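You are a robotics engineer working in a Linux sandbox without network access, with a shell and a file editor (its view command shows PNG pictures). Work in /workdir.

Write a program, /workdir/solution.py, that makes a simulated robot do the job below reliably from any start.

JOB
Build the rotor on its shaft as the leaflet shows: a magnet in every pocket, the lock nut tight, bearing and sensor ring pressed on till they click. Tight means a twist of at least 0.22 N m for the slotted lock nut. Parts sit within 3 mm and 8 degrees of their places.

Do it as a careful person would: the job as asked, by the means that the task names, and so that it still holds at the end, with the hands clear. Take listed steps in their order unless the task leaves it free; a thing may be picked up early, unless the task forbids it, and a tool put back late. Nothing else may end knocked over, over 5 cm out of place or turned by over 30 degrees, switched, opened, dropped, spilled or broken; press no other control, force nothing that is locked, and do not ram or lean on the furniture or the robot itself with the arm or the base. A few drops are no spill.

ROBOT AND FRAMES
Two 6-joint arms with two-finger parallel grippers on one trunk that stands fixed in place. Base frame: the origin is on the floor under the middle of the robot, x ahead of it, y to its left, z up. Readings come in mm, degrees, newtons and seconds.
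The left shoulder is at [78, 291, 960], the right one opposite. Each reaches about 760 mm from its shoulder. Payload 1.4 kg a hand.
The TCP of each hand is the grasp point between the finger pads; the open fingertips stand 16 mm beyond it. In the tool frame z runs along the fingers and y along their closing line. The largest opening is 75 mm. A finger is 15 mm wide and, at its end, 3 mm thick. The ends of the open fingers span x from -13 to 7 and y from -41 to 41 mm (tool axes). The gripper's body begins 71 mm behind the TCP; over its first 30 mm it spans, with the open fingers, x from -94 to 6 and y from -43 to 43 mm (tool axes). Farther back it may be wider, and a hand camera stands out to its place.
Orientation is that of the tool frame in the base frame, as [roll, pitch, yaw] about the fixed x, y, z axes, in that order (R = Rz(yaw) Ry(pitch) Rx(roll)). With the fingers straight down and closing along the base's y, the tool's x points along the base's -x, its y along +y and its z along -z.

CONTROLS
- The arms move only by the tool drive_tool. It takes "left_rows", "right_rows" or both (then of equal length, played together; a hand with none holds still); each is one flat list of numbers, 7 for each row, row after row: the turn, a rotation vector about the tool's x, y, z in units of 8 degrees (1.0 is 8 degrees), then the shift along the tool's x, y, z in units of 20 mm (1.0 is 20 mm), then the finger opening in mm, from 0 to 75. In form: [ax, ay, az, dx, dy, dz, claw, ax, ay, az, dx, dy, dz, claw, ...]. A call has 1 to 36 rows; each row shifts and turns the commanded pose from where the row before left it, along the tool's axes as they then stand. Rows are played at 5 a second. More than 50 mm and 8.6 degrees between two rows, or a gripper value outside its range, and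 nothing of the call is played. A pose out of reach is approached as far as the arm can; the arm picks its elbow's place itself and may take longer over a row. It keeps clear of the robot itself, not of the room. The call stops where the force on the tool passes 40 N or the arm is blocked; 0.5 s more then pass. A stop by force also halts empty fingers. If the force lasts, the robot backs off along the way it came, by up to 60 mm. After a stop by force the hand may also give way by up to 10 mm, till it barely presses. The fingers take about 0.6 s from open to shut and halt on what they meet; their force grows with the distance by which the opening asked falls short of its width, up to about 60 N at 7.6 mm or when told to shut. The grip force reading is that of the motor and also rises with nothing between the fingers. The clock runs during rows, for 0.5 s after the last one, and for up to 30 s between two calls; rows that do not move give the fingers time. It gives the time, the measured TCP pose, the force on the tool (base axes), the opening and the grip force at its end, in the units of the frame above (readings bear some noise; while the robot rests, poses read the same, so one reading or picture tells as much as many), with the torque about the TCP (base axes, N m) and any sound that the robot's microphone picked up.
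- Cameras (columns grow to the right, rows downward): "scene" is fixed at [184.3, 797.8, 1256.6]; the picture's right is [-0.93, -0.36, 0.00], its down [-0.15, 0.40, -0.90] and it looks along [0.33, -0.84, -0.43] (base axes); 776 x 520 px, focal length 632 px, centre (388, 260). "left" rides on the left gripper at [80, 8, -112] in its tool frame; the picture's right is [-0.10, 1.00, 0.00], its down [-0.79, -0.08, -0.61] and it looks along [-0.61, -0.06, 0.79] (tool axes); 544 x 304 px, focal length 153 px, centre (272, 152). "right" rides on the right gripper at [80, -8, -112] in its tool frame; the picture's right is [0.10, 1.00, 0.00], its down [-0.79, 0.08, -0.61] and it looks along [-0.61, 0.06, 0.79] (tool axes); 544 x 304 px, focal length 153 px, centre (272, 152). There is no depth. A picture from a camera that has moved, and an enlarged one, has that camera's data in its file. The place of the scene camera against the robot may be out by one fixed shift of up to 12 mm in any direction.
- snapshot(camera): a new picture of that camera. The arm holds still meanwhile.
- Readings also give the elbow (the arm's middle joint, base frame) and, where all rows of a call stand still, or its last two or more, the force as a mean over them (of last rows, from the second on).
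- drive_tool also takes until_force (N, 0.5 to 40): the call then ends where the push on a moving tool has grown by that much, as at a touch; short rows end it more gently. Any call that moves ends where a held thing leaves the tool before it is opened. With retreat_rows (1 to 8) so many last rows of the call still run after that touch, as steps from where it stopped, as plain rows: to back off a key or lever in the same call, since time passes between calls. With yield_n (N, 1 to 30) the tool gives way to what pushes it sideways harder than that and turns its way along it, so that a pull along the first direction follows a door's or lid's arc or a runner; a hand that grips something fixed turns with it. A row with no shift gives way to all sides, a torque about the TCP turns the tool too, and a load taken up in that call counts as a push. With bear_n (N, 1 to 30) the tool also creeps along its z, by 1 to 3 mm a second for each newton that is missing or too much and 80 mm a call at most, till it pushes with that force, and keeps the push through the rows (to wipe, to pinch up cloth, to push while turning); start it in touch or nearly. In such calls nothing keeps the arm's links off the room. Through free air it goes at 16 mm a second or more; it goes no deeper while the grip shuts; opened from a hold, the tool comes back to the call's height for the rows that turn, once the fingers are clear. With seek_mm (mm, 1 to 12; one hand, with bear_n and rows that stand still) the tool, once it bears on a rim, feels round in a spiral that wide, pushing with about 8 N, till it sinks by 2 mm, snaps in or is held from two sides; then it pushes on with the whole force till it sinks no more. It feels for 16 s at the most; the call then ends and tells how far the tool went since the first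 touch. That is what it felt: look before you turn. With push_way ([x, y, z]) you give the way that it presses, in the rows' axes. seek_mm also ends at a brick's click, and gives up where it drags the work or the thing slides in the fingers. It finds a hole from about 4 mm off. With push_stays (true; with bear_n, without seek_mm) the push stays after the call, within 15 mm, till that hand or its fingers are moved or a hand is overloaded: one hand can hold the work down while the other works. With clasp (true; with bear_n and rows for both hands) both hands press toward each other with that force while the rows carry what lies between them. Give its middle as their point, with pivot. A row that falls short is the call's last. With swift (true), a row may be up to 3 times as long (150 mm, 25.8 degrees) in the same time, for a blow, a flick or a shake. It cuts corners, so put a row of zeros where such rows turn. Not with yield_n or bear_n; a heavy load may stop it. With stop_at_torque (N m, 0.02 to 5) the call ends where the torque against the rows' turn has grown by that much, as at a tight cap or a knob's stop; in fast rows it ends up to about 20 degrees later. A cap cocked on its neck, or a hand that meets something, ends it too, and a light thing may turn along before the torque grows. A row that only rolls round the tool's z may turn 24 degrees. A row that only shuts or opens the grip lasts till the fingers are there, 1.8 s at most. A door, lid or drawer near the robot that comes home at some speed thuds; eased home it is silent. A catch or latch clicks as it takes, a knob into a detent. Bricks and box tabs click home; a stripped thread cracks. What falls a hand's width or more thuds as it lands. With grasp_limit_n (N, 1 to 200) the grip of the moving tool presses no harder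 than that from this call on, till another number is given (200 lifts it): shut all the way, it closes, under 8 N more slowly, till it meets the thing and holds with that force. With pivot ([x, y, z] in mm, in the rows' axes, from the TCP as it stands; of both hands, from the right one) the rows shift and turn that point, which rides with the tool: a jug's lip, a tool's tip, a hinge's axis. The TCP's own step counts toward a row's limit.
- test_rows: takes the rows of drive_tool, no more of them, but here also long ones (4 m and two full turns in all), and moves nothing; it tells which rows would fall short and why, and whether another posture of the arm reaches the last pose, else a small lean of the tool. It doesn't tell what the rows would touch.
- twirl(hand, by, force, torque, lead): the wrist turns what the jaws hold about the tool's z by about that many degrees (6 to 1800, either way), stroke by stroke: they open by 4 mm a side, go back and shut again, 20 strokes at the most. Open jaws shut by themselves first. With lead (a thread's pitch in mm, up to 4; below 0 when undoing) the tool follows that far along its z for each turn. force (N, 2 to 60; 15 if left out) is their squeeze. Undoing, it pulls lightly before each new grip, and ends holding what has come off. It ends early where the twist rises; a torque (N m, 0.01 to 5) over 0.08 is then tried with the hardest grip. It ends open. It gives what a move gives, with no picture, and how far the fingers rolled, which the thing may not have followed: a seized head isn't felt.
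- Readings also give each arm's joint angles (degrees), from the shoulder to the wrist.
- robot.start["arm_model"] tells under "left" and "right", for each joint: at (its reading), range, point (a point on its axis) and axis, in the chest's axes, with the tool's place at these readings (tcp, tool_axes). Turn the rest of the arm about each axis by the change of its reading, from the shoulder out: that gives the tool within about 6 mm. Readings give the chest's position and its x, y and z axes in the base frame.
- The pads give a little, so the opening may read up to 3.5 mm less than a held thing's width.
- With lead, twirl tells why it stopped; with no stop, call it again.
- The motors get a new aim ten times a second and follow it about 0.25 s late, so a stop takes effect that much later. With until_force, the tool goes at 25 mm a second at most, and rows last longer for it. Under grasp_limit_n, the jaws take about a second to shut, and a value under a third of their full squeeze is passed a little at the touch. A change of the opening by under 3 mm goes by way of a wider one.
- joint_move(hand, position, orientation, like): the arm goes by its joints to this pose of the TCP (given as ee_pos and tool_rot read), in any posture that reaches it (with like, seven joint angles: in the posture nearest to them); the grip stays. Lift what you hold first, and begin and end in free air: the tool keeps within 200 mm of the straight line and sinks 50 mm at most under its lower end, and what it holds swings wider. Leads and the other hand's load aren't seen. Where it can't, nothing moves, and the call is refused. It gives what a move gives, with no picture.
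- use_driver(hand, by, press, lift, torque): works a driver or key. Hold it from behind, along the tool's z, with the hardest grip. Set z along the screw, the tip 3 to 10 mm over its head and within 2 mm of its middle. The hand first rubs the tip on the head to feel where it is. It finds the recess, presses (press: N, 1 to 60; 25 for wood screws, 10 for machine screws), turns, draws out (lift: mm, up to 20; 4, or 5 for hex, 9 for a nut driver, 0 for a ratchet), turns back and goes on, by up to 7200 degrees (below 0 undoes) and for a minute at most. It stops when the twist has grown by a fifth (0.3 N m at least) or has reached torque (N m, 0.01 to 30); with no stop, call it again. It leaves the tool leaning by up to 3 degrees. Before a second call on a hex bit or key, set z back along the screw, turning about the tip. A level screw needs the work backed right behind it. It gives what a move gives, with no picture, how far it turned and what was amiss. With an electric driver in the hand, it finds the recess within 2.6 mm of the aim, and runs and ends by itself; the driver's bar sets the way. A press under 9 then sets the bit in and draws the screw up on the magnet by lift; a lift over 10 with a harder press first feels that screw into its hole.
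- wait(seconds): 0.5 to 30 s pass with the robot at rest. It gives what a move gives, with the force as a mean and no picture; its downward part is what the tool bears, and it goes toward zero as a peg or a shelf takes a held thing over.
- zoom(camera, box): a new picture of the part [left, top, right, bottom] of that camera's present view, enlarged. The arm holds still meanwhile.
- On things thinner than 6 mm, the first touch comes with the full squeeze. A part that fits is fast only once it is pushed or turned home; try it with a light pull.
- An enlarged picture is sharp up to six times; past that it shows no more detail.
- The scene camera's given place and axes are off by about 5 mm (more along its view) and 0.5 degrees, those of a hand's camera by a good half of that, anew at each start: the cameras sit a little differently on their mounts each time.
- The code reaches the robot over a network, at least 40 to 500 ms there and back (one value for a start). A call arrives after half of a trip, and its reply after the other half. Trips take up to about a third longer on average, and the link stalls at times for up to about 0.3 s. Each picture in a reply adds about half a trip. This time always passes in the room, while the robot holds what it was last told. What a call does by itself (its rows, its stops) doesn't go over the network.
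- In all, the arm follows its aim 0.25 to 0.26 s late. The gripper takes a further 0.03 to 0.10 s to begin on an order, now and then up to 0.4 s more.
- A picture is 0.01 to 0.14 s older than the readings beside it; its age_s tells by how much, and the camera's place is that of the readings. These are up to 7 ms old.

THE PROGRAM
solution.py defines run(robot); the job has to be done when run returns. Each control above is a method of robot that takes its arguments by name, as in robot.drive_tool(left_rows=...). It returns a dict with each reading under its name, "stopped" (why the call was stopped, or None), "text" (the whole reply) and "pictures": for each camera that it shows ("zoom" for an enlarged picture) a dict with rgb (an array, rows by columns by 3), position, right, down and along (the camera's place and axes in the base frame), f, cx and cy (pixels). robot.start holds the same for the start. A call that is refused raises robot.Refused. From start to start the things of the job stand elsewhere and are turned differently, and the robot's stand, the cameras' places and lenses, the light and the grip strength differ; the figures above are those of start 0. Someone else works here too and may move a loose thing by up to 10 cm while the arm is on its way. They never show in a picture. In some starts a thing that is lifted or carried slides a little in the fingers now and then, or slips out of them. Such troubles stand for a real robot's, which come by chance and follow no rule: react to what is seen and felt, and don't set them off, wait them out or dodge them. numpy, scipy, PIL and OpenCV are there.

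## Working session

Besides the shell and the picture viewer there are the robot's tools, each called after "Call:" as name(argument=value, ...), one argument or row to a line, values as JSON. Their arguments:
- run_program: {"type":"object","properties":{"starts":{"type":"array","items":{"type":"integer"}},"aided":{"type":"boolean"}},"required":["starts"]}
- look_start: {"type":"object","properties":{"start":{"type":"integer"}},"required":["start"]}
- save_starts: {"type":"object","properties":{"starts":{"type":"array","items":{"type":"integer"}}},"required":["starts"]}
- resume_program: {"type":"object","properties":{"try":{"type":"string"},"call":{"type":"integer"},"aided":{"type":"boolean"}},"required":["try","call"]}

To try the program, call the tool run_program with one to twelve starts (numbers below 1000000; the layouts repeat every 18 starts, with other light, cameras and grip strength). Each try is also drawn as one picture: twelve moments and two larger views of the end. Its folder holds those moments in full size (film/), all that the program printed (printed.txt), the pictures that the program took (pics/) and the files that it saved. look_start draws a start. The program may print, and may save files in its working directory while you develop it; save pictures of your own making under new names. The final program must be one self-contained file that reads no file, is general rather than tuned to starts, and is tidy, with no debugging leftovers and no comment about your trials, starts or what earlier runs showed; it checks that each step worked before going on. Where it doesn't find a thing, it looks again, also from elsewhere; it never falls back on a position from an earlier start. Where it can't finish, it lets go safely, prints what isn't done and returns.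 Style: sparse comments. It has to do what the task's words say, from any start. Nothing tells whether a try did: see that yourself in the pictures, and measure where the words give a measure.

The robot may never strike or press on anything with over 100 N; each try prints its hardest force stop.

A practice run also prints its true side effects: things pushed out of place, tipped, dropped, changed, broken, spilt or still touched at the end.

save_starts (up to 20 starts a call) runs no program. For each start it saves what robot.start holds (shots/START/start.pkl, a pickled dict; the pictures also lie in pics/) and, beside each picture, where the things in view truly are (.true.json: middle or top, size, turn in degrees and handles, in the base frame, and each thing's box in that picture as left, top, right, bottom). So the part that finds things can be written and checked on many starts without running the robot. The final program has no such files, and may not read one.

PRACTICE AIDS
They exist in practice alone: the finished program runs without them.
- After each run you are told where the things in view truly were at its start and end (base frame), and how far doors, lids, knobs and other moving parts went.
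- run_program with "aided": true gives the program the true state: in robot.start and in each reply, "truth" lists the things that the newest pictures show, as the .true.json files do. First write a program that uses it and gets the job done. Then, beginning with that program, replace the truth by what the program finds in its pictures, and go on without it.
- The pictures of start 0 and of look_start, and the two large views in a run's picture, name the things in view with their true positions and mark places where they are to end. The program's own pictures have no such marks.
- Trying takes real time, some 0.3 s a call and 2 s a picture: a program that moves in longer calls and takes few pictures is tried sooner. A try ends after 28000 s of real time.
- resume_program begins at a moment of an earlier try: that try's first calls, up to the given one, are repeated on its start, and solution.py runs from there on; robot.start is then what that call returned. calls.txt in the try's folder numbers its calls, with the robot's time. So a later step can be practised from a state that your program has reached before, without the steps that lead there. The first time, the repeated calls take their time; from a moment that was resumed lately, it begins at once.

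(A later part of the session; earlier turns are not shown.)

```bash
cd /workdir; ls; wc -l src/*.py; cat solution.py
```

```text
__pycache__
dev
pics
rotor.py
runs
shots
solution.py
src
start0
v
  153 src/a_geom.py
  248 src/b_shapes.py
  157 src/c_vision.py
   87 src/d_survey.py
  196 src/e_arm.py
  326 src/f_job.py
  184 src/g_pick.py
   97 src/h_build.py
 1448 total
import sys;sys.path.insert(0,'/workdir/dev')
from wrap import *
from rotor import *
import rotor as R
def body(robot):
    b=restore('022',167);arm=b.arms['right'];m=arm.held;rel=b.rel;stack=b.all('stack',True)[-1]
    def see():
        m.pose=arm.pose@arm.grip
        v=b.look(arm.side,padded(np.vstack([m.outer_points(),stack.outer_points()]),3))
        return R.locate(v,stack.shape,stack.pose,[5,5,5,.5,.5,2],6,None,b.blockers(stack)).pose@rel
    G=see()
    for x,y,s,d,r in [(0,0,1,8,5),(0,0,-1,8,5),(1.2,1.2,1,8,5),(-1.5,1.2,1,8,5),(1.2,-1.5,1,8,5),(-1.5,-1.5,1,8,5),(0,0,1,11,6),(1.2,1.2,-1,8,5),(-1.5,-1.5,-1,8,5)]:
        log('TRIAL',x,y,s,d,r)
        C=np.array([2.3,8.3*s,0]);tip=apply(arm.grip,C)
        at=lambda:(apply(inv(G)@arm.pose,tip)-C)*[1,s,1]
        goal=lambda h:frame(-arm.drift(tip)[0]*h)@G@frame(C+[-2.3+x,s*(y-2),0],rot_y(d)@rot_x(-s*r))@frame(-C)@inv(arm.grip)
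        arm.move(goal(8),8);G=see();log(' hover',at(),untwist(inv(G)@m.pose)[3:])
        for k in range(4):
            h=at()[2];miss=apply(goal(np.clip(h,2,7)),tip)-apply(arm.pose,tip)
            if norm(miss[:2])<.8 and h>1: break
            arm.trim(tip,miss,-yaw_of(inv(G)@arm.pose@arm.grip));log(' trim',at())
        e=np.eye(6)[1]*arm.drift(tip)[1]
        arm.follow([arm.joints+e*(h+3)],3,np.eye(6)[1]>0,learn=False);log(' touch',at())
        a=at();c=arm.step_for(tip,G[:3,:3]@[1.5-a[0],s*.3*(1.5-a[1]),-3]);c2=arm.step_for(tip,G[:3,:3]@[1.5-a[0],s*(1.5-a[1]),-6]);c3=arm.step_for(tip,G[:3,:3]@[1-a[0],s*(1-a[1]),-11])
        arm.follow([arm.joints+c,arm.joints+c2,arm.joints+c3],2.,abs(c3)>.01,learn=False);log(' drag',at());G=see();log(' seen',at(),untwist(inv(G)@m.pose)[3:])
        arm.follow([arm.joints+arm.step_for(tip,UP*(4-at()[2]))],4)
def run(robot): main(robot,body)
```

```bash
cd /workdir; cat src/a_geom.py src/b_shapes.py
```

```text
"""Builds the rotor on its shaft: disc, stack, magnets, stack, magnets, disc, nut, bearing, ring.

Lengths are in mm, angles in degrees. Parts are located by fitting their edges in the pictures.
"""
import itertools
import math

import cv2
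import numpy as np
from numpy.linalg import inv, norm
from scipy.optimize import least_squares, linear_sum_assignment
from scipy.spatial import ConvexHull
from scipy.spatial.transform import Rotation

TABLE = 740.0
UP = np.array([0.0, 0.0, 1.0])


def note(*a):
    pass


class Trouble(Exception):
    """A step did not work out."""


# ---------------------------------------------------------------- geometry

def rot_x(a):
    c, s = math.cos(math.radians(a)), math.sin(math.radians(a))
    return np.array([[1, 0, 0], [0, c, -s], [0, s, c]])


def rot_y(a):
    c, s = math.cos(math.radians(a)), math.sin(math.radians(a))
    return np.array([[c, 0, s], [0, 1, 0], [-s, 0, c]])


def rot_z(a):
    c, s = math.cos(math.radians(a)), math.sin(math.radians(a))
    return np.array([[c, -s, 0], [s, c, 0], [0, 0, 1]])


def rot(v):
    return cv2.Rodrigues(np.radians(np.asarray(v, float)))[0]


def rotvec(R):
    return Rotation.from_matrix(R).as_rotvec(degrees=True)


def frame(p=(0, 0, 0), R=None):
    M = np.eye(4)
    M[:3, 3] = p
    if R is not None:
        M[:3, :3] = R
    return M


def upright(x, y, z, yaw=0.0):
    return frame((x, y, z), rot_z(yaw))


def twist(x):
    return frame(x[:3], rot(x[3:6]))


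def untwist(M):
    return np.r_[M[:3, 3], rotvec(M[:3, :3])]


def apply(M, P):
    return np.asarray(P, float) @ M[:3, :3].T + M[:3, 3]


def raised(M, dz):
    return frame((0, 0, dz)) @ M


def yaw_of(M):
    return math.degrees(math.atan2(M[1, 0] - M[0, 1], M[0, 0] + M[1, 1]))


def tilt_of(M):
    return math.degrees(math.acos(min(1.0, M[2, 2])))


def wrap(a, period=360.0):
    return (a + period / 2) % period - period / 2


def between(A, B, t):
    return A @ twist(untwist(inv(A) @ B) * t)


# ---------------------------------------------------------------- kinematics

DOWN = np.diag([-1.0, 1.0, -1.0])
SHOULDER = {"left": np.array([60.0, 300.0, 960.0]), "right": np.array([60.0, -300.0, 960.0])}
WRIST_TO_TCP = np.array([44.0, 0.0, 166.3])
UPPER_ARM, FOREARM, WRIST_LINK = 264.0, np.array([245.0, 0.0, 60.0]), 74.0
Q_MIN = np.array([-100.0, -88.0, 26.0, -88.0, -88.0, -118.0])
Q_MAX = np.array([100.0, 118.0, 170.0, 88.0, 88.0, 118.0])


def leaning(yaw, lean):
    """Tool axes with a level closing line and the fingers pointing down and towards yaw."""
    return rot_z(yaw) @ DOWN @ rot_y(-lean)


def links(side, q):
    """Shoulder, elbow, first and second wrist joint, and the tool's pose."""
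    swing, pitch = rot_z(q[0]), rot_y(q[1] + q[2] + q[3] - 180)
    shoulder = SHOULDER[side] + swing[:, 0] * 20
    elbow = shoulder + swing @ rot_y(q[1])[:, 2] * UPPER_ARM
    knuckle = elbow + swing @ rot_y(q[1] + q[2] - 90) @ FOREARM
    wrist = knuckle - swing @ pitch[:, 2] * WRIST_LINK
    R = swing @ pitch @ rot_x(q[4]) @ rot_z(q[5]) @ DOWN
    return shoulder, elbow, knuckle, wrist, frame(wrist + R @ WRIST_TO_TCP, R)


def forward(side, q):
    return links(side, q)[4]


def inverse(side, M):
    w = M[:3, 3] - M[:3, :3] @ WRIST_TO_TCP - SHOULDER[side]
    swing = math.degrees(math.atan2(w[1], w[0]))
    R = rot_z(-swing) @ M[:3, :3] @ DOWN
    pitch = math.atan2(R[0, 2], R[2, 2])
    x = math.hypot(w[0], w[1]) - 20 + WRIST_LINK * math.sin(pitch)
    z = w[2] + WRIST_LINK * math.cos(pitch)
    fore = math.hypot(FOREARM[0], FOREARM[2])
    c = (x * x + z * z - UPPER_ARM ** 2 - fore ** 2) / (2 * UPPER_ARM * fore)
    if abs(c) > 1:
        return None
    bend = math.acos(c)
    q2 = math.atan2(x, z) - math.atan2(fore * math.sin(bend), UPPER_ARM + fore * c)
    q3 = bend + math.atan2(FOREARM[2], FOREARM[0])
    q5 = -math.asin(max(-1.0, min(1.0, R[1, 2])))
    q6 = math.atan2(R[1, 0], R[1, 1])
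    return np.degrees([math.radians(swing), q2, q3, pitch + math.pi - q2 - q3, q5, q6])


def margin(q):
    return -99.0 if q is None else float(min((q - Q_MIN).min(), (Q_MAX - q).min()))


def bearing_from(side, p):
    d = np.asarray(p)[:2] - SHOULDER[side][:2]
    return math.degrees(math.atan2(d[1], d[0]))


# ---------------------------------------------------------------- shapes
# An edge sample is a point, its direction and its shade: +1 if the side on the left
# (seen from the eye) is the darker one, -1 if it is the lighter one, 0 if that is open.

def circle(r, z, shade=0, centre=(0, 0), step=3.0, gaps=()):
    n = max(10, int(2 * math.pi * r / step))
    a = (np.arange(n) + 0.5) * 360 / n
    for middle, half in gaps:
        a = a[abs(wrap(a - middle)) > half]
    c, s, one = np.cos(np.radians(a)), np.sin(np.radians(a)), np.ones(len(a))
    return np.c_[centre[0] + r * c, centre[1] + r * s, z * one, -s, c, 0 * one, shade * one]


def line(a, b, shade=0, step=2.5, trim=0.8):
    a, b = np.array(a, float), np.array(b, float)
    length = norm(b - a)
    n = max(2, int(length / step))
    t = np.linspace(trim, length - trim, n)[:, None]
    d = (b - a) / length
    return np.c_[a + t * d, np.tile(d, (n, 1)), np.full(n, shade)]


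def outline(points, z, shade=0, step=2.5, trim=0.8, closed=True):
    ends = list(points[1:]) + list(points[:1] if closed else [])
    return np.vstack([line((*a, z), (*b, z), shade, step, trim) for a, b in zip(points, ends)])


def rectangle(x0, x1, y0, y1):
    return [(x0, y0), (x1, y0), (x1, y1), (x0, y1)]


def moved(M, edges):
    return np.c_[apply(M, edges[:, :3]), edges[:, 3:6] @ M[:3, :3].T, edges[:, 6]]


class Cylinder:
    def __init__(self, r, z0, z1, centre=(0, 0)):
        self.r, self.z0, self.z1, self.centre = r, z0, z1, np.array(centre, float)

    def sides(self, eye, step=2.5):
        d = eye[:2] - self.centre
        if norm(d) <= self.r + 1:
            return np.zeros((0, 7))
        a, b = math.atan2(d[1], d[0]), math.acos(self.r / norm(d))
        spots = [self.centre + self.r * np.array([math.cos(a + s * b), math.sin(a + s * b)]) for s in (1, -1)]
        return np.vstack([line((*p, self.z0), (*p, self.z1), step=step) for p in spots])

    def hides(self, eye, P, grow):
        d, o = P - eye, eye[:2] - self.centre
        a, b = (d[:, :2] ** 2).sum(1) + 1e-9, d[:, :2] @ o
        disc = b * b - a * (o @ o - (self.r + grow) ** 2)
        root = np.sqrt(np.maximum(disc, 0))
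        dz = np.where(abs(d[:, 2]) < 1e-9, 1e-9, d[:, 2])
        t0, t1 = (self.z0 - grow - eye[2]) / dz, (self.z1 + grow - eye[2]) / dz
        enter = np.maximum((-b - root) / a, np.minimum(t0, t1))
        leave = np.minimum((-b + root) / a, np.maximum(t0, t1))
        return (disc > 0) & (np.maximum(enter, 0) < np.minimum(leave, 1))

    def points(self):
        levels = np.linspace(self.z0, self.z1, max(2, int((self.z1 - self.z0) / 4) + 1))
        step = min(4.0, self.r / 4 + 0.6)
        rings = [circle(self.r, z, centre=self.centre, step=step) for z in levels]
        rings += [circle(r, self.z1, centre=self.centre, step=5) for r in np.arange(self.r - 5, 1, -6)]
        return np.vstack(rings)[:, :3]


class Hull:
    def __init__(self, corners):
        self.corners = np.array(corners, float)
        self.planes = np.unique(ConvexHull(self.corners).equations.round(5), axis=0)

    def distance(self, P):
        return (P @ self.planes[:, :3].T + self.planes[:, 3]).max(1)

    def hides(self, eye, P, grow):
        start = self.planes[:, :3] @ eye + self.planes[:, 3] - grow
        rate = (P - eye) @ self.planes[:, :3].T
        rate[abs(rate) < 1e-9] = 1e-9
        t = -start / rate
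        return np.where(rate < 0, t, 0).max(1).clip(0) < np.where(rate > 0, t, 1).min(1).clip(max=1)


class Box(Hull):
    def __init__(self, xs, ys, zs):
        super().__init__(list(itertools.product(xs, ys, zs)))
        self.spans = xs, ys, zs

    def points(self):
        step = max(2.5, norm(np.ptp(self.corners, axis=0)) / 30)
        axes = [np.linspace(a, b, max(2, int((b - a) / step) + 1)) for a, b in self.spans]
        P = np.array(list(itertools.product(*axes)))
        return P[self.distance(P) > -1e-3]


class Shape:
    def __init__(self, edges, solids, round_solids=(), symmetry=0):
        self.fixed, self.solids, self.round_solids = np.vstack(edges), list(solids), list(round_solids)
        self.symmetry = symmetry
        self._cloud = None

    def edges(self, eye):
        E = np.vstack([self.fixed] + [c.sides(eye) for c in self.round_solids])
        return E[~self.hides(eye, E[:, :3], -0.12)]

    def hides(self, eye, P, grow):
        hidden = np.zeros(len(P), bool)
        for solid in self.solids:
            hidden |= solid.hides(eye, P, grow)
        return hidden

    def cloud(self):
        if self._cloud is None:
            self._cloud = np.vstack([s.points() for s in self.solids])
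        return self._cloud


def round_part(radius, height, edges, symmetry, gaps=(), step=3.0):
    body = Cylinder(radius, 0, height)
    rims = [circle(radius, z, gaps=gaps, step=step) for z in (0, height)]
    shape = Shape(rims + edges, [body], [body], symmetry)
    shape.radius, shape.height = radius, height
    return shape


def keyed_bore(z):
    slot = [(8.8, -2.37), (11.75, -2.37), (11.75, 2.37), (8.8, 2.37)]
    return [circle(9.1, z, 1, step=2, gaps=[(0, 19)]), outline(slot, z, 1, 0.7, 0.5, closed=False)]


def pocket_rims(z):
    rim = outline(rectangle(18.76, 24.21, -8.72, 8.72), z, 1, 1.8)
    return [moved(upright(0, 0, 0, a), rim) for a in POCKET_ANGLES]


def nut_slots():
    slot = outline([(14.8, 2), (12.6, 2), (12.6, -2), (14.8, -2)], 11, 0, 0.8, 0.5, closed=False)
    flanks = [line((14.85, y, 0), (14.85, y, 11), step=2) for y in (-2, 2)]
    return [moved(upright(0, 0, 0, a), np.vstack([slot] + flanks)) for a in range(0, 360, 90)]


def make_magnet():
    x, y, z = MAGNET_SIZE / [2, 2, 1]
    corners = rectangle(-x, x, -y, y)
    edges = [outline(corners, h, 0, 0.9, 1.0) for h in (0, z)] + [line((*c, 0), (*c, z), 0, 1.0, 1.0) for c in corners]
    shape = Shape(edges, [Box((-x, x), (-y, y), (0, z))], symmetry=180)
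    shape.height = z
    return shape


def make_tray(slots):
    rim = outline(rectangle(-42, 42, -70.05, 70.05), TRAY_HEIGHT, -1, 3.0, 6.0)
    edges = [moved(M, outline(rectangle(-3.05, 3.05, -9.1, 9.1), TRAY_HEIGHT - M[2, 3], 1, 2.0)) for M in slots]
    shape = Shape([rim] + edges, [Box((-42, 42), (-70, 70), (0, TRAY_HEIGHT))], symmetry=180)
    shape.radius, shape.height = 60.0, TRAY_HEIGHT
    return shape


def make_fixture():
    """The bolted base with the shaft; its x points along the key."""
    base, boss, collar = Cylinder(56, 0, 14), Cylinder(21.7, 14, 38), Cylinder(14, 46, 50)
    shaft = [Cylinder(8.7, 38, 116), Cylinder(7.5, 116, 131), Cylinder(5.8, 131, 142), Cylinder(4.35, 142, 154)]
    bolts = [Cylinder(3.9, 14, 17.7, rot_z(a)[:2, 0] * 44) for a in range(45, 360, 90)]
    edges = [circle(56, 14, step=4), circle(56, 0, step=6), circle(21.7, 14), circle(14, 46), circle(4.35, 154, step=1.5)]
    edges += [circle(b.r, z, centre=b.centre, step=1.5) for b in bolts for z in (b.z0, b.z1)]
    key = Box((8, 11.3), (-2, 2), (50, 113))
    shape = Shape(edges, [base, boss, collar, key] + shaft + bolts, [base, boss] + shaft, 90)
    shape.radius, shape.height = 56.0, 14.0
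    return shape


POCKET_ANGLES = range(30, 360, 60)
POCKET_RADIUS = 21.48
MAGNET_SIZE = np.array([4.6, 16.6, 24.0])
TRAY_HEIGHT = 11.8
TRAY_SLOTS = [frame((x, y, 4)) for x in (-24, 24) for y in (-48, 0, 48)]
SHAFT_TOP = 154.0
FIXTURE = make_fixture()
SHAPES = {
    "disc": round_part(29, 8, keyed_bore(8), 360),
    "stack": round_part(29, 26, keyed_bore(26) + pocket_rims(26), 360),
    "nut": round_part(15, 11, [circle(8.2, 11, 1, step=1.5)] + nut_slots(), 90,
                      [(a, 10) for a in range(0, 360, 90)], 1.5),
    "bearing": round_part(16, 10, [circle(12.8, 10, 1, step=2), circle(8.7, 10, -1, step=2),
                                   circle(6, 10, 1, step=2)], 0, step=2),
    "ring": round_part(17, 10, [circle(4.5, 10, 1, step=0.8)], 0, step=1.5),
    "magnet": make_magnet(),
    "tray": make_tray([]),
}
SLOTTED_TRAY = make_tray(TRAY_SLOTS)

FINGER_EDGE, FINGER_TIP = 6.5, 16.0
FINGER_PROFILE = [(16.0, 2.82), (-11.26, 7.62), (-35.0, 17.45), (-58.0, 26.0)]


def finger_hulls(sign):
    def section(z, thick):
        back = -5.85 - 0.88 * (FINGER_TIP - z)
        return [(x, sign * d, z) for x, d in ((FINGER_EDGE, 0), (FINGER_EDGE, thick), (back, 0), (back, 3.0 + thick / 4))]
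    return [Hull(section(*a) + section(*b)) for a, b in zip(FINGER_PROFILE, FINGER_PROFILE[1:])]


FINGERS = {sign: finger_hulls(sign) for sign in (-1, 1)}
HAND_BODY = [Box((-94, 10), (-48, 48), (-101, -58)), Box((-76, -12), (-34, 34), (-200, -101)),
             Box((-12, 80), (-16, 16), (-135, -108)), Box((66, 108), (-22, 22), (-142, -102))]
MOUNT = {"left": frame((80, 8, -111.3), rot((-28.47, -31.37, 91.78))),
         "right": frame((80, -8, -111.3), rot((-30.56, -27.75, 81.12)))}


STAND_FRONT, STAND_TOP = 162.0, 842.0


def room_to_stand(M):
    """Room between the hand's camera and the robot's own stand and arm bases."""
    P = apply(M, HAND_BODY[3].corners)
    d = P[:, [0, 2]] - [STAND_FRONT, STAND_TOP]
    to_base = min(norm(P.mean(0)[:2] - s[:2]) for s in SHOULDER.values()) - 140
    return min((norm(d.clip(0), axis=1) + d.max(1).clip(max=0)).min(), to_base)


class HandShape:
    def __init__(self, width, boxes=2):
        self.width, self.boxes = width, boxes
        self.pieces = [(h, np.array([0, s * width / 2, 0])) for s in (-1, 1) for h in FINGERS[s]]
        self.body = [(h, np.zeros(3)) for h in HAND_BODY]

    def edges(self, eye):
        lines = []
        for s in (-1, 1):
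            ridge = [(FINGER_EDGE, s * (self.width / 2 + d), z) for z, d in FINGER_PROFILE[:3]]
            inner = s * (self.width / 2 + 0.07)
            lines += [line(a, b, step=1.5) for a, b in zip(ridge, ridge[1:])]
            lines.append(line((FINGER_EDGE, inner, FINGER_TIP), ridge[0], step=0.4, trim=0.6))
            if self.width > 50:
                heel = (-5.85, inner, FINGER_TIP)
                lines.append(line((FINGER_EDGE, inner, FINGER_TIP), heel, step=1.2, trim=2.5))
                lines.append(line(heel, (-32.25, s * (self.width / 2 + 1), -14), step=2, trim=3))
        return np.vstack(lines)

    def hides(self, eye, P, grow):
        hidden = np.zeros(len(P), bool)
        for hull, shift in self.pieces + self.body[:self.boxes]:
            hidden |= hull.hides(eye - shift, P - shift, grow)
        return hidden

    def corners(self):
        return np.vstack([h.corners + shift for h, shift in self.pieces + self.body])
```

```bash
cd /workdir; cat src/c_vision.py src/d_survey.py src/e_arm.py
```

```text
# ---------------------------------------------------------------- vision

class View:
    """A picture with its camera's pose and the things known to block it."""

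    def __init__(self, picture, camera=None):
        self.rgb = np.asarray(picture["rgb"], np.float32)
        self.f, self.centre = float(picture["f"]), np.array([picture["cx"], picture["cy"]], float)
        if camera is None:
            camera = frame(picture["position"], np.array([picture[k] for k in ("right", "down", "along")]).T)
        self.camera = camera
        self.size = np.array(self.rgb.shape[1::-1])
        self.blockers = []
        self._responses = None

    def project(self, P):
        X = apply(inv(self.camera), P)
        return X[..., :2] / np.maximum(X[..., 2:], 1e-3) * self.f + self.centre

    def inside(self, uv, border=3):
        return ((uv > border) & (uv < self.size - border)).all(-1)

    def sample(self, image, uv):
        grid = (np.atleast_3d(uv) if uv.ndim == 3 else uv[None]).astype(np.float32) - 0.5
        out = cv2.remap(image, grid[..., 0], grid[..., 1], cv2.INTER_LINEAR, borderMode=cv2.BORDER_REPLICATE)
        return out if uv.ndim == 3 else out[0]

    def blocked(self, P, blockers, grow=0.8):
        hidden = np.zeros(len(P), bool)
        for shape, M in blockers:
            back = inv(M)
            hidden |= shape.hides(apply(back, self.camera[:3, 3]), apply(back, P), grow)
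        return hidden

    def responses(self):
        """How strongly each pixel looks like an edge, for eight directions."""
        if self._responses is None:
            soft = cv2.GaussianBlur(self.rgb, (0, 0), 1.0)
            gx, gy = cv2.Sobel(soft, -1, 1, 0) / 8, cv2.Sobel(soft, -1, 0, 1) / 8
            xx, xy, yy = (gx * gx).sum(2), (gx * gy).sum(2), (gy * gy).sum(2)
            power = xx + yy + 1e-6
            strength = power / (power + (1.0 + 0.03 * soft.mean(2)) ** 2)
            maps = []
            for a in np.arange(8) * math.pi / 8:
                c, s = math.cos(a), math.sin(a)
                maps.append(strength * ((xx * c * c + 2 * xy * c * s + yy * s * s) / power) ** 5)
            maps = np.array(maps, np.float32)
            self._responses = [cv2.GaussianBlur(m, (0, 0), 1.3) for m in maps - 0.5 * maps.mean(0)]
        return self._responses

    def trace(self, shape, M, blockers=()):
        """The shape's visible edge samples: points, pixels, normals, shades and Jacobians."""
        K = inv(self.camera) @ M
        E = shape.edges(inv(K)[:3, 3])
        X, D = apply(K, E[:, :3]), E[:, 3:6] @ K[:3, :3].T
        depth = np.maximum(X[:, 2:], 1e-3)
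        uv = X[:, :2] / depth * self.f + self.centre
        along = D[:, :2] - X[:, :2] / depth * D[:, 2:]
        length = norm(along, axis=1)
        keep = self.inside(uv) & (X[:, 2] > 10) & (length > 0.2)
        keep[keep] = ~self.blocked(apply(M, E[keep, :3]), list(self.blockers) + list(blockers))
        E, X, uv, along = E[keep], X[keep], uv[keep], along[keep] / length[keep, None]
        n = np.c_[-along[:, 1], along[:, 0]]
        a = (np.c_[n, -(n * X[:, :2]).sum(1) / X[:, 2]] * self.f / X[:, 2:]) @ K[:3, :3]
        return uv, n, E[:, 6], np.c_[a, np.radians(np.cross(E[:, :3], a))]

    def nearest_edges(self, uv, n, shade, reach):
        """Offset along each normal to the likeliest edge, and a weight for it."""
        s = np.arange(-reach - 1.5, reach + 1.6, 0.5)
        spots = uv[:, None] + s[None, :, None] * n[:, None]
        t = np.c_[n[:, 1], -n[:, 0]][:, None] * 1.3
        profile = sum(self.sample(self.rgb, spots + k * t) for k in (-1, 0, 1)) / 3
        step = profile[:, 4:] - profile[:, :-4]
        g = norm(step, axis=2)
        a, b, c = g[:, :-2], g[:, 1:-1], g[:, 2:]
        valid = (b >= a) & (b >= c) & (step[:, 1:-1].sum(2) * shade[:, None] >= 0)
        s = s[3:-3]
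        i = np.argmax(valid * np.sqrt(b) * np.exp(-0.7 * (s / reach) ** 2), 1)
        k = np.arange(len(uv))
        a, b, c = a[k, i], b[k, i], c[k, i]
        offset = s[i] + np.clip((a - c) / (2 * (a - 2 * b + c) - 1e-6), -1, 1) * 0.5
        floor = 4.0 + 0.06 * profile.mean((1, 2))
        return offset, valid[k, i] * b * b / (b * b + floor * floor)


class Fit:
    def __init__(self, pose, info, score, count):
        self.pose, self.info, self.score, self.count = pose, info, score, count


def prior_info(sigma):
    sigma = np.asarray(sigma, float)
    return np.diag(sigma ** -2.0) if sigma.ndim == 1 else inv(sigma)


def refine(views, shape, start, prior, sigma, blockers=(), reaches=(5, 3, 2, 2)):
    """Pulls the shape's edges onto those of the pictures, held near the prior pose."""
    M, held = start, prior_info(sigma)
    info, score, count = np.zeros((6, 6)), 0.0, 0
    for reach in reaches:
        rows = []
        for view in views:
            uv, n, shade, J = view.trace(shape, M, blockers)
            if len(uv):
                rows.append(np.c_[J, np.array(view.nearest_edges(uv, n, shade, reach)).T])
        if sum(map(len, rows)) < 12:
            return Fit(start, np.zeros((6, 6)), 0.0, 0)
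        rows = np.vstack(rows)
        J, offset, weight = rows[:, :6], rows[:, 6], rows[:, 7]
        away, x = untwist(inv(prior) @ M), np.zeros(6)
        trust = min(1.0, 60 / len(J)) / (0.12 * reach) ** 2
        for scale in (0.6, 0.4, 0.3, 0.2, 0.2):
            w = trust * weight / (1 + ((offset - J @ x) / (scale * reach)) ** 2)
            info = J.T @ (J * w[:, None])
            x = np.linalg.solve(info + held, J.T @ (w * offset) - held @ away)
        M = M @ twist(x)
        score, count = float((weight * np.exp(-(offset - J @ x) ** 2)).mean()), len(J)
    return Fit(M, info, score, count)


def best_shift(view, shape, M, span, blockers):
    """Slides the shape across the line of sight, by up to span mm, to where its edges match best."""
    uv, n, _, _ = view.trace(shape, M, blockers)
    if len(uv) < 12:
        return -1.0, M
    pick = np.linspace(0, len(uv) - 1, min(len(uv), 160)).astype(int)
    depth = np.clip(apply(inv(view.camera), apply(M, [0, 0, getattr(shape, "height", 0)]))[2], 30, None)
    r = int(np.clip(span * view.f / depth, 2, 110))
    maps = view.responses()
    total = np.zeros((2 * r + 1, 2 * r + 1), np.float32)
    bins = np.round(np.arctan2(n[pick, 1], n[pick, 0]) * 8 / math.pi).astype(int) % 8
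    for (u, v), k in zip(uv[pick].astype(int), bins):
        patch = maps[k][max(v - r, 0):v + r + 1, max(u - r, 0):u + r + 1]
        top, left = max(r - v, 0), max(r - u, 0)
        total[top:top + patch.shape[0], left:left + patch.shape[1]] += patch
    axis = np.linspace(-1, 1, 2 * r + 1) ** 2
    total *= 1 - 0.08 * (axis[:, None] + axis)
    v, u = np.unravel_index(total.argmax(), total.shape)
    shift = view.camera[:3, :2] @ [u - r, v - r] * depth / view.f
    return total.max() / len(pick), frame(shift) @ M


def locate(view, shape, prior, sigma, span, variants=None, blockers=(), keep=3):
    """Searches round the prior pose (and variants of it, in its own axes) and refines the best."""
    variants = [np.eye(4)] if variants is None else variants
    rough = sorted(((*best_shift(view, shape, prior @ V, span, blockers), i) for i, V in enumerate(variants)),
                   key=lambda r: -r[0])[:keep]
    fits = [refine([view], shape, M, prior @ variants[i], sigma, blockers, (7, 5, 3, 2, 2)) for _, M, i in rough]
    _, M, i = rough[0]
    fits.append(refine([view], shape, M, prior @ variants[i], sigma, blockers, (14, 10, 7, 5, 3, 2, 2)))
    return max(fits, key=lambda f: f.score)


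def turns(period, step):
    return [upright(0, 0, 0, a) for a in np.arange(-period / 2, period / 2, step)] if period else None


# ---------------------------------------------------------------- finding things on the table

TINTS = {"table": (0, 0), "gold": (0.44, -0.40), "orange": (0.45, -0.16), "blue": (0.17, 0.42),
         "cream": (0.32, -0.11), "white": (0.32, -0.04), "steel": (0.24, 0.07)}
LOOKS = {"fixture": (["orange"], 30, 52, 14), "tray": (["cream", "white"], 0, 40, 11), "disc": (["gold"], 13, 27, 8),
         "stack": (["steel", "white"], 0, 27, 26), "ring": (["blue"], 6, 15, 10),
         "nut": (["steel", "white"], 8, 14, 11), "bearing": (["steel", "white"], 7, 15, 10)}
CELL = 2.0
GRID = np.stack(np.meshgrid(np.arange(200, 860, CELL), np.arange(-700, 700, CELL), indexing="ij"), -1)
LEAFLET_HALF, LEAFLET_SLOPE = 211.0, np.array([0.5, 0.0, 0.866])


def tint_map(view):
    """For each pixel the index of its tint, judged against the table's colour."""
    logs = np.log(cv2.GaussianBlur(view.rgb, (0, 0), 0.7) + 8)
    chroma = np.dstack([logs[..., 0] - logs[..., 1], logs[..., 2] - logs[..., 1]])
    green = chroma[(chroma[..., 0] < -0.1) & (abs(chroma[..., 1] - 0.07) < 0.22)]
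    if len(green) < 200:
        return np.full(chroma.shape[:2], -1, np.float32)
    chroma = chroma - np.median(green, 0)
    tints = np.argmin([norm(chroma - tint, axis=2) for tint in TINTS.values()], 0).astype(np.float32)
    light, bare = logs.mean(2), tinted(tints, ["table"])
    around = cv2.blur(light * bare, (41, 41)) / (cv2.blur(bare, (41, 41)) + 1e-6)
    tints[(bare > 0) & (light < around - 0.45)] = list(TINTS).index("steel")
    return tints


def tinted(tints, names):
    return np.isin(tints, [list(TINTS).index(n) for n in names]).astype(np.float32)


def annulus_mean(plan, inner, outer):
    k = np.arange(-int(outer / CELL), int(outer / CELL) + 1) * CELL
    r = np.hypot(*np.meshgrid(k, k))
    kernel = ((r >= inner) & (r <= outer)).astype(np.float32)
    return cv2.filter2D(plan, -1, kernel / kernel.sum(), borderType=cv2.BORDER_CONSTANT)


def candidates(view, tints, kind, most=4):
    """Places on the table where the colours suit this kind of thing, likeliest first."""
    names, inner, outer, height = LOOKS[kind]
    uv = view.project(np.dstack([GRID, np.full(GRID.shape[:2], TABLE + height)]))
    seen = view.inside(uv, 1)
    own, bare = (view.sample(tinted(tints, n), uv) * seen for n in (names, ["table"]))
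    reach = 84 if kind == "tray" else outer + 6
    score = annulus_mean(own, inner, outer) * (0.15 + 0.85 * annulus_mean(bare, reach, reach + 10))
    places = []
    while len(places) < most and score.max() > 0.27:
        spot = GRID[np.unravel_index(score.argmax(), score.shape)]
        places.append(spot)
        score[norm(GRID - spot, axis=2) < 1.8 * outer + 10] = 0
    return places


def find_leaflet(views):
    """The pose of the leaflet's foot line, x pointing backwards, and how well it fits."""
    def face(s, t):
        return LEAFLET_SLOPE * t + [0, s, 0]

    across, heights = np.linspace(-1, 1, 12) * (LEAFLET_HALF - 8), (10, 35, 60, 85, 110)
    white = [face(s, 7) for s in across] + [face(k * (LEAFLET_HALF - 6), t) for k in (-1, 1) for t in heights]
    bare = [(-7, s, 0) for s in across] + [face(k * (LEAFLET_HALF + 7), t) for k in (-1, 1) for t in heights]
    probes, sign = np.array(white + bare), np.repeat([1, -1], len(white))
    best, best_score = np.array([700.0, 0.0, 0.0]), 0.0
    for blur, ranges in ((2.5, (np.arange(-160, 161, 10), np.arange(-450, 451, 15), np.arange(-48, 49, 4))),
                         (1.0, (np.arange(-12, 13, 2), np.arange(-18, 19, 3), np.arange(-4, 4.1, 0.5)))):
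        masks = [cv2.GaussianBlur(tinted(t, ["white", "cream"]) - tinted(t, ["table"]), (0, 0), blur) for _, t in views]
        spots = np.array([(best[0] + x, best[1] + y, TABLE) for x in ranges[0] for y in ranges[1]])
        results = []
        for yaw in best[2] + ranges[2]:
            P = spots[:, None] + probes @ rot_z(yaw).T
            score = np.zeros(len(spots))
            for (view, _), mask in zip(views, masks):
                uv = view.project(P)
                score += (view.sample(mask, uv) * view.inside(uv) * sign).mean(1) / len(views)
            results.append((score.max(), *spots[score.argmax(), :2], yaw))
        best_score, *best = max(results)
    return upright(best[0], best[1], TABLE, best[2]), best_score


class Leaflet:
    face = Hull([LEAFLET_SLOPE * t + [x, s * LEAFLET_HALF, 0] for t, x in ((0, 0), (305, 0), (0, 190)) for s in (-1, 1)])

    def hides(self, eye, P, grow):
        return self.face.hides(eye, P, grow)


# ---------------------------------------------------------------- one arm

PLAY = np.array([0.18, 0.0, 0.0, 0.06, 0.16, 0.18])
FRICTION_LAG = np.array([0.35, 1.25, 1.1, 0.9, 0.8, 0.85])
STIFFNESS = np.array([1.4, 1.4, 1.4, 0.175, 0.175, 0.175])  # N m per degree
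USUAL_SAG = np.array([0.0, 0.0, 0.2, 0.4, 0.35, 0.0])  # degrees per N m
PARK = np.array([0.0, -12.0, 100.0, 75.0, 0.0, 0.0])


def jacobian(side, q):
    """Shift (mm) and turn (degrees) of the tool, in base axes, for one degree of each joint."""
    shoulder, elbow, knuckle, wrist, M = links(side, q)
    swing = rot_z(q[0])
    axes = np.array([UP, swing[:, 1], swing[:, 1], swing[:, 1],
                     swing @ rot_y(q[1] + q[2] + q[3] - 180)[:, 0], -M[:3, 2]])
    pivots = np.array([SHOULDER[side], shoulder, elbow, knuckle, wrist, wrist])
    return np.vstack([np.radians(np.cross(axes, M[:3, 3] - pivots)).T, axes.T])


def torques(side, q, force):
    """Joint torques (N m) from a force at the TCP."""
    return np.degrees(jacobian(side, q)[:3].T @ force) / 1000


def own_weight(side, q):
    """Rough joint torques (N m) from the arm's own weight."""
    shoulder, elbow, knuckle, wrist, M = links(side, q)
    out, across = rot_z(q[0])[:, 0], rot_z(q[0])[:, 1]
    hand = apply(M, [-40, 0, -100])
    masses = [((shoulder + elbow) / 2, 1.0), ((elbow + knuckle) / 2, 1.0), ((knuckle + wrist) / 2, 0.5), (hand, 0.8)]
    pitch = [sum(m * (c - p) @ out for c, m in masses[i:]) for i, p in enumerate((shoulder, elbow, knuckle))]
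    roll = -0.8 * ((hand - wrist) @ across) * math.cos(math.radians(q[1] + q[2] + q[3] - 180))
    return np.array([0, *pitch, roll, 0]) * 9.81e-3


class Arm:
    """Tracks what was commanded, where the links truly are, and how friction makes them trail."""

    def __init__(self, robot, side):
        self.robot, self.side = robot, side
        self.errors = np.zeros(18)
        self.mount = MOUNT[side]
        self.lag = {1: FRICTION_LAG.copy(), -1: FRICTION_LAG.copy()}
        self.play, self.way = np.zeros(6), np.ones(6)
        self.opening, self.weight = 75.0, 0.0
        self.held, self.grip = None, None
        self.q, self.other = None, None
        self.read(robot.start)
        self.aim = self.q.copy()

    def read(self, reply):
        R = Rotation.from_euler("xyz", reply[self.side + "_tool_rot"], degrees=True).as_matrix()
        q = inverse(self.side, frame(reply[self.side + "_ee_pos"], R))
        if q is not None:
            if self.q is not None:
                self.play = np.clip(self.play + q - self.q, -PLAY, PLAY)
            self.q = q
        self.width = reply[self.side + "_gripper_width"]
        self.reply = reply
        return reply

    @property
    def joints(self):
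        return self.q - self.play

    def bend(self, q, errors):
        return errors[:6] + (USUAL_SAG + errors[6:12]) * own_weight(self.side, q)

    def pose_at(self, q, errors=None):
        errors = self.errors if errors is None else errors
        return forward(self.side, q + self.bend(q, errors)) @ twist(errors[12:])

    @property
    def pose(self):
        return self.pose_at(self.joints)

    def solve(self, M):
        true = inverse(self.side, M @ inv(twist(self.errors[12:])))
        if true is None:
            return None
        return true - self.bend(true - self.bend(true, self.errors), self.errors)

    def blockers(self):
        """The hand and the links, as they hide things from another camera."""
        joints = links(self.side, self.joints + self.bend(self.joints, self.errors))[:4]
        shapes = [(HandShape(self.width, 4), self.pose)]
        for a, b in itertools.pairwise(joints):
            R = Rotation.align_vectors([b - a], [UP])[0].as_matrix()
            shapes.append((Cylinder(48, -35, norm(b - a) + 35), frame(a, R)))
        return shapes

    def sag(self, q):
        return torques(self.side, q, -UP * self.weight) / STIFFNESS

    def send(self, aims, openings=None, **options):
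        """Commands these joint angles, one row each."""
        openings = [self.opening] * len(aims) if openings is None else openings
        rows, last = [], self.aim
        for aim, opening in zip(aims, openings):
            aim = np.clip(aim, Q_MIN - [0, 0, 8, 0, 0, 0], Q_MAX)
            step = untwist(inv(forward(self.side, last)) @ forward(self.side, aim))
            n = max(1, math.ceil(norm(step[:3]) / 47), math.ceil(norm(step[3:]) / 8.2))
            for a, b in itertools.pairwise(np.linspace(last, aim, n + 1)):
                step = untwist(inv(forward(self.side, a)) @ forward(self.side, b))
                rows.append([*(step[3:] / 8), *(step[:3] / 20), opening])
            last = aim
        self.aim, self.opening = last, openings[-1]
        for i in range(0, len(rows), 36):
            flat = [float(x) for row in rows[i:i + 36] for x in row]
            reply = self.read(self.robot.drive_tool(**{self.side + "_rows": flat}, **options))
            if reply["stopped"] or "out of reach" in reply["text"]:
                self.other.read(reply)
                for arm in (self, self.other):
                    arm.aim = arm.q - arm.sag(arm.q)
                return False
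        return True

    def lead(self, path, moving=True):
        """Commands that make the links follow a path of joint angles in spite of friction and play."""
        aims, last = [], self.joints
        slack = self.aim - self.q + self.sag(self.q)
        rest = self.q + (self.lag[1] - self.lag[-1]) / 2
        way, stirred = self.way.copy(), np.zeros(6, bool)
        for q in path:
            go = (abs(q - last) > 0.02) & moving
            way, last, stirred = np.where(go, np.sign(q - last), way), np.where(go, q, last), stirred | go
            lag = np.where(way > 0, self.lag[1], self.lag[-1])
            lag = np.where(abs(q - self.joints) < 0.5, np.maximum(lag, way * slack), lag)
            aims.append(np.where(stirred, q + way * (PLAY + lag), rest) - self.sag(q))
        self.way = way
        return aims

    def follow(self, path, speed=40.0, moving=True, learn=True, **options):
        """Moves through these joint angles, easing in and out; speed is in mm per row."""
        path = np.vstack([self.joints, path])
        poses = [forward(self.side, q) for q in path]
        steps = [untwist(inv(a) @ b) for a, b in itertools.pairwise(poses)]
        marks = np.cumsum([0] + [max(norm(s[:3]) / speed, norm(s[3:]) / 7.5, 1e-6) for s in steps])
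        n = math.ceil(1.4 * marks[-1]) + 1
        t = np.arange(1, n + 1) / n
        t = (0.2 * t + 0.8 * t * t * (3 - 2 * t)) * marks[-1]
        before = self.q
        aims = self.lead(np.array([np.interp(t, marks, column) for column in path.T]).T, moving)
        done = self.send(aims + aims[-1:] * 2, **options)
        if done and learn:
            trail = (self.aim - self.q + self.sag(self.q)) * self.way
            for j in np.flatnonzero((self.q - before) * self.way > 0.25):
                lag = self.lag[self.way[j]]
                lag[j] += 0.3 * np.clip(trail[j] - lag[j], -0.5, 0.5)
        return done

    def line(self, goal):
        """Joint angles along the straight way from here to this pose."""
        start = self.pose
        step = untwist(inv(start) @ goal)
        n = max(1, math.ceil(norm(step[:3]) / 6), math.ceil(norm(step[3:]) / 4))
        path = [self.solve(between(start, goal, k / n)) for k in range(1, n + 1)]
        if min(map(margin, path)) < 0:
            raise Trouble("a pose is out of reach")
        return path

    def move(self, goal, speed=15.0, **options):
        return self.follow(self.line(goal), speed, **options)

    def step_for(self, point, shift, turn=0.0, moving=(1, 3, 4, 5)):
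        """The change of the joints that shifts a point on the tool; the elbow and the swing are left alone."""
        J = jacobian(self.side, self.joints)
        J[:3] += np.radians(np.cross(J[3:].T, self.pose[:3, :3] @ point)).T
        weight = np.array([1, 1, 1 if 1 in moving else 0.1, 0.03, 0.03, 0.5])
        step = np.zeros(6)
        step[list(moving)] = np.linalg.lstsq(J[:, moving] * weight[:, None], np.r_[shift, 0, 0, turn] * weight, None)[0]
        return step

    def drift(self, point):
        """How a point on the tool moves as the shoulder alone lowers it by 1 mm."""
        way = np.cross(rot_z(self.q[0])[:, 1], apply(self.pose, point) - links(self.side, self.q)[0])
        return way / -way[2], math.degrees(1 / -way[2])

    def trim(self, point, miss, turn=0.0):
        """A small correction of a point on the tool: by the wrist, and by the shoulder for the height."""
        step = self.step_for(point, miss, turn, (1, 3, 4, 5) if abs(miss[2]) > 1 else (3, 4, 5))
        return self.follow([self.joints + step], moving=abs(step) > [0, 0, 0, 0.025, 0.035, 0.15], learn=False)

    def jump(self, q):
        """Goes to these joint angles by an absolute command, after which the command is known again."""
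        M = forward(self.side, q)
        angles = Rotation.from_matrix(M[:3, :3]).as_euler("xyz", degrees=True)
        self.robot.joint_move(hand=self.side, position=M[:3, 3].tolist(), orientation=angles.tolist())
        self.aim = np.array(q, float)
        self.read(self.robot.wait(seconds=0.8))

    def fingers(self, opening, limit=None):
        options = {} if limit is None else {"grasp_limit_n": limit}
        self.send([self.aim] * 3, [float(opening)] * 3, **options)
```

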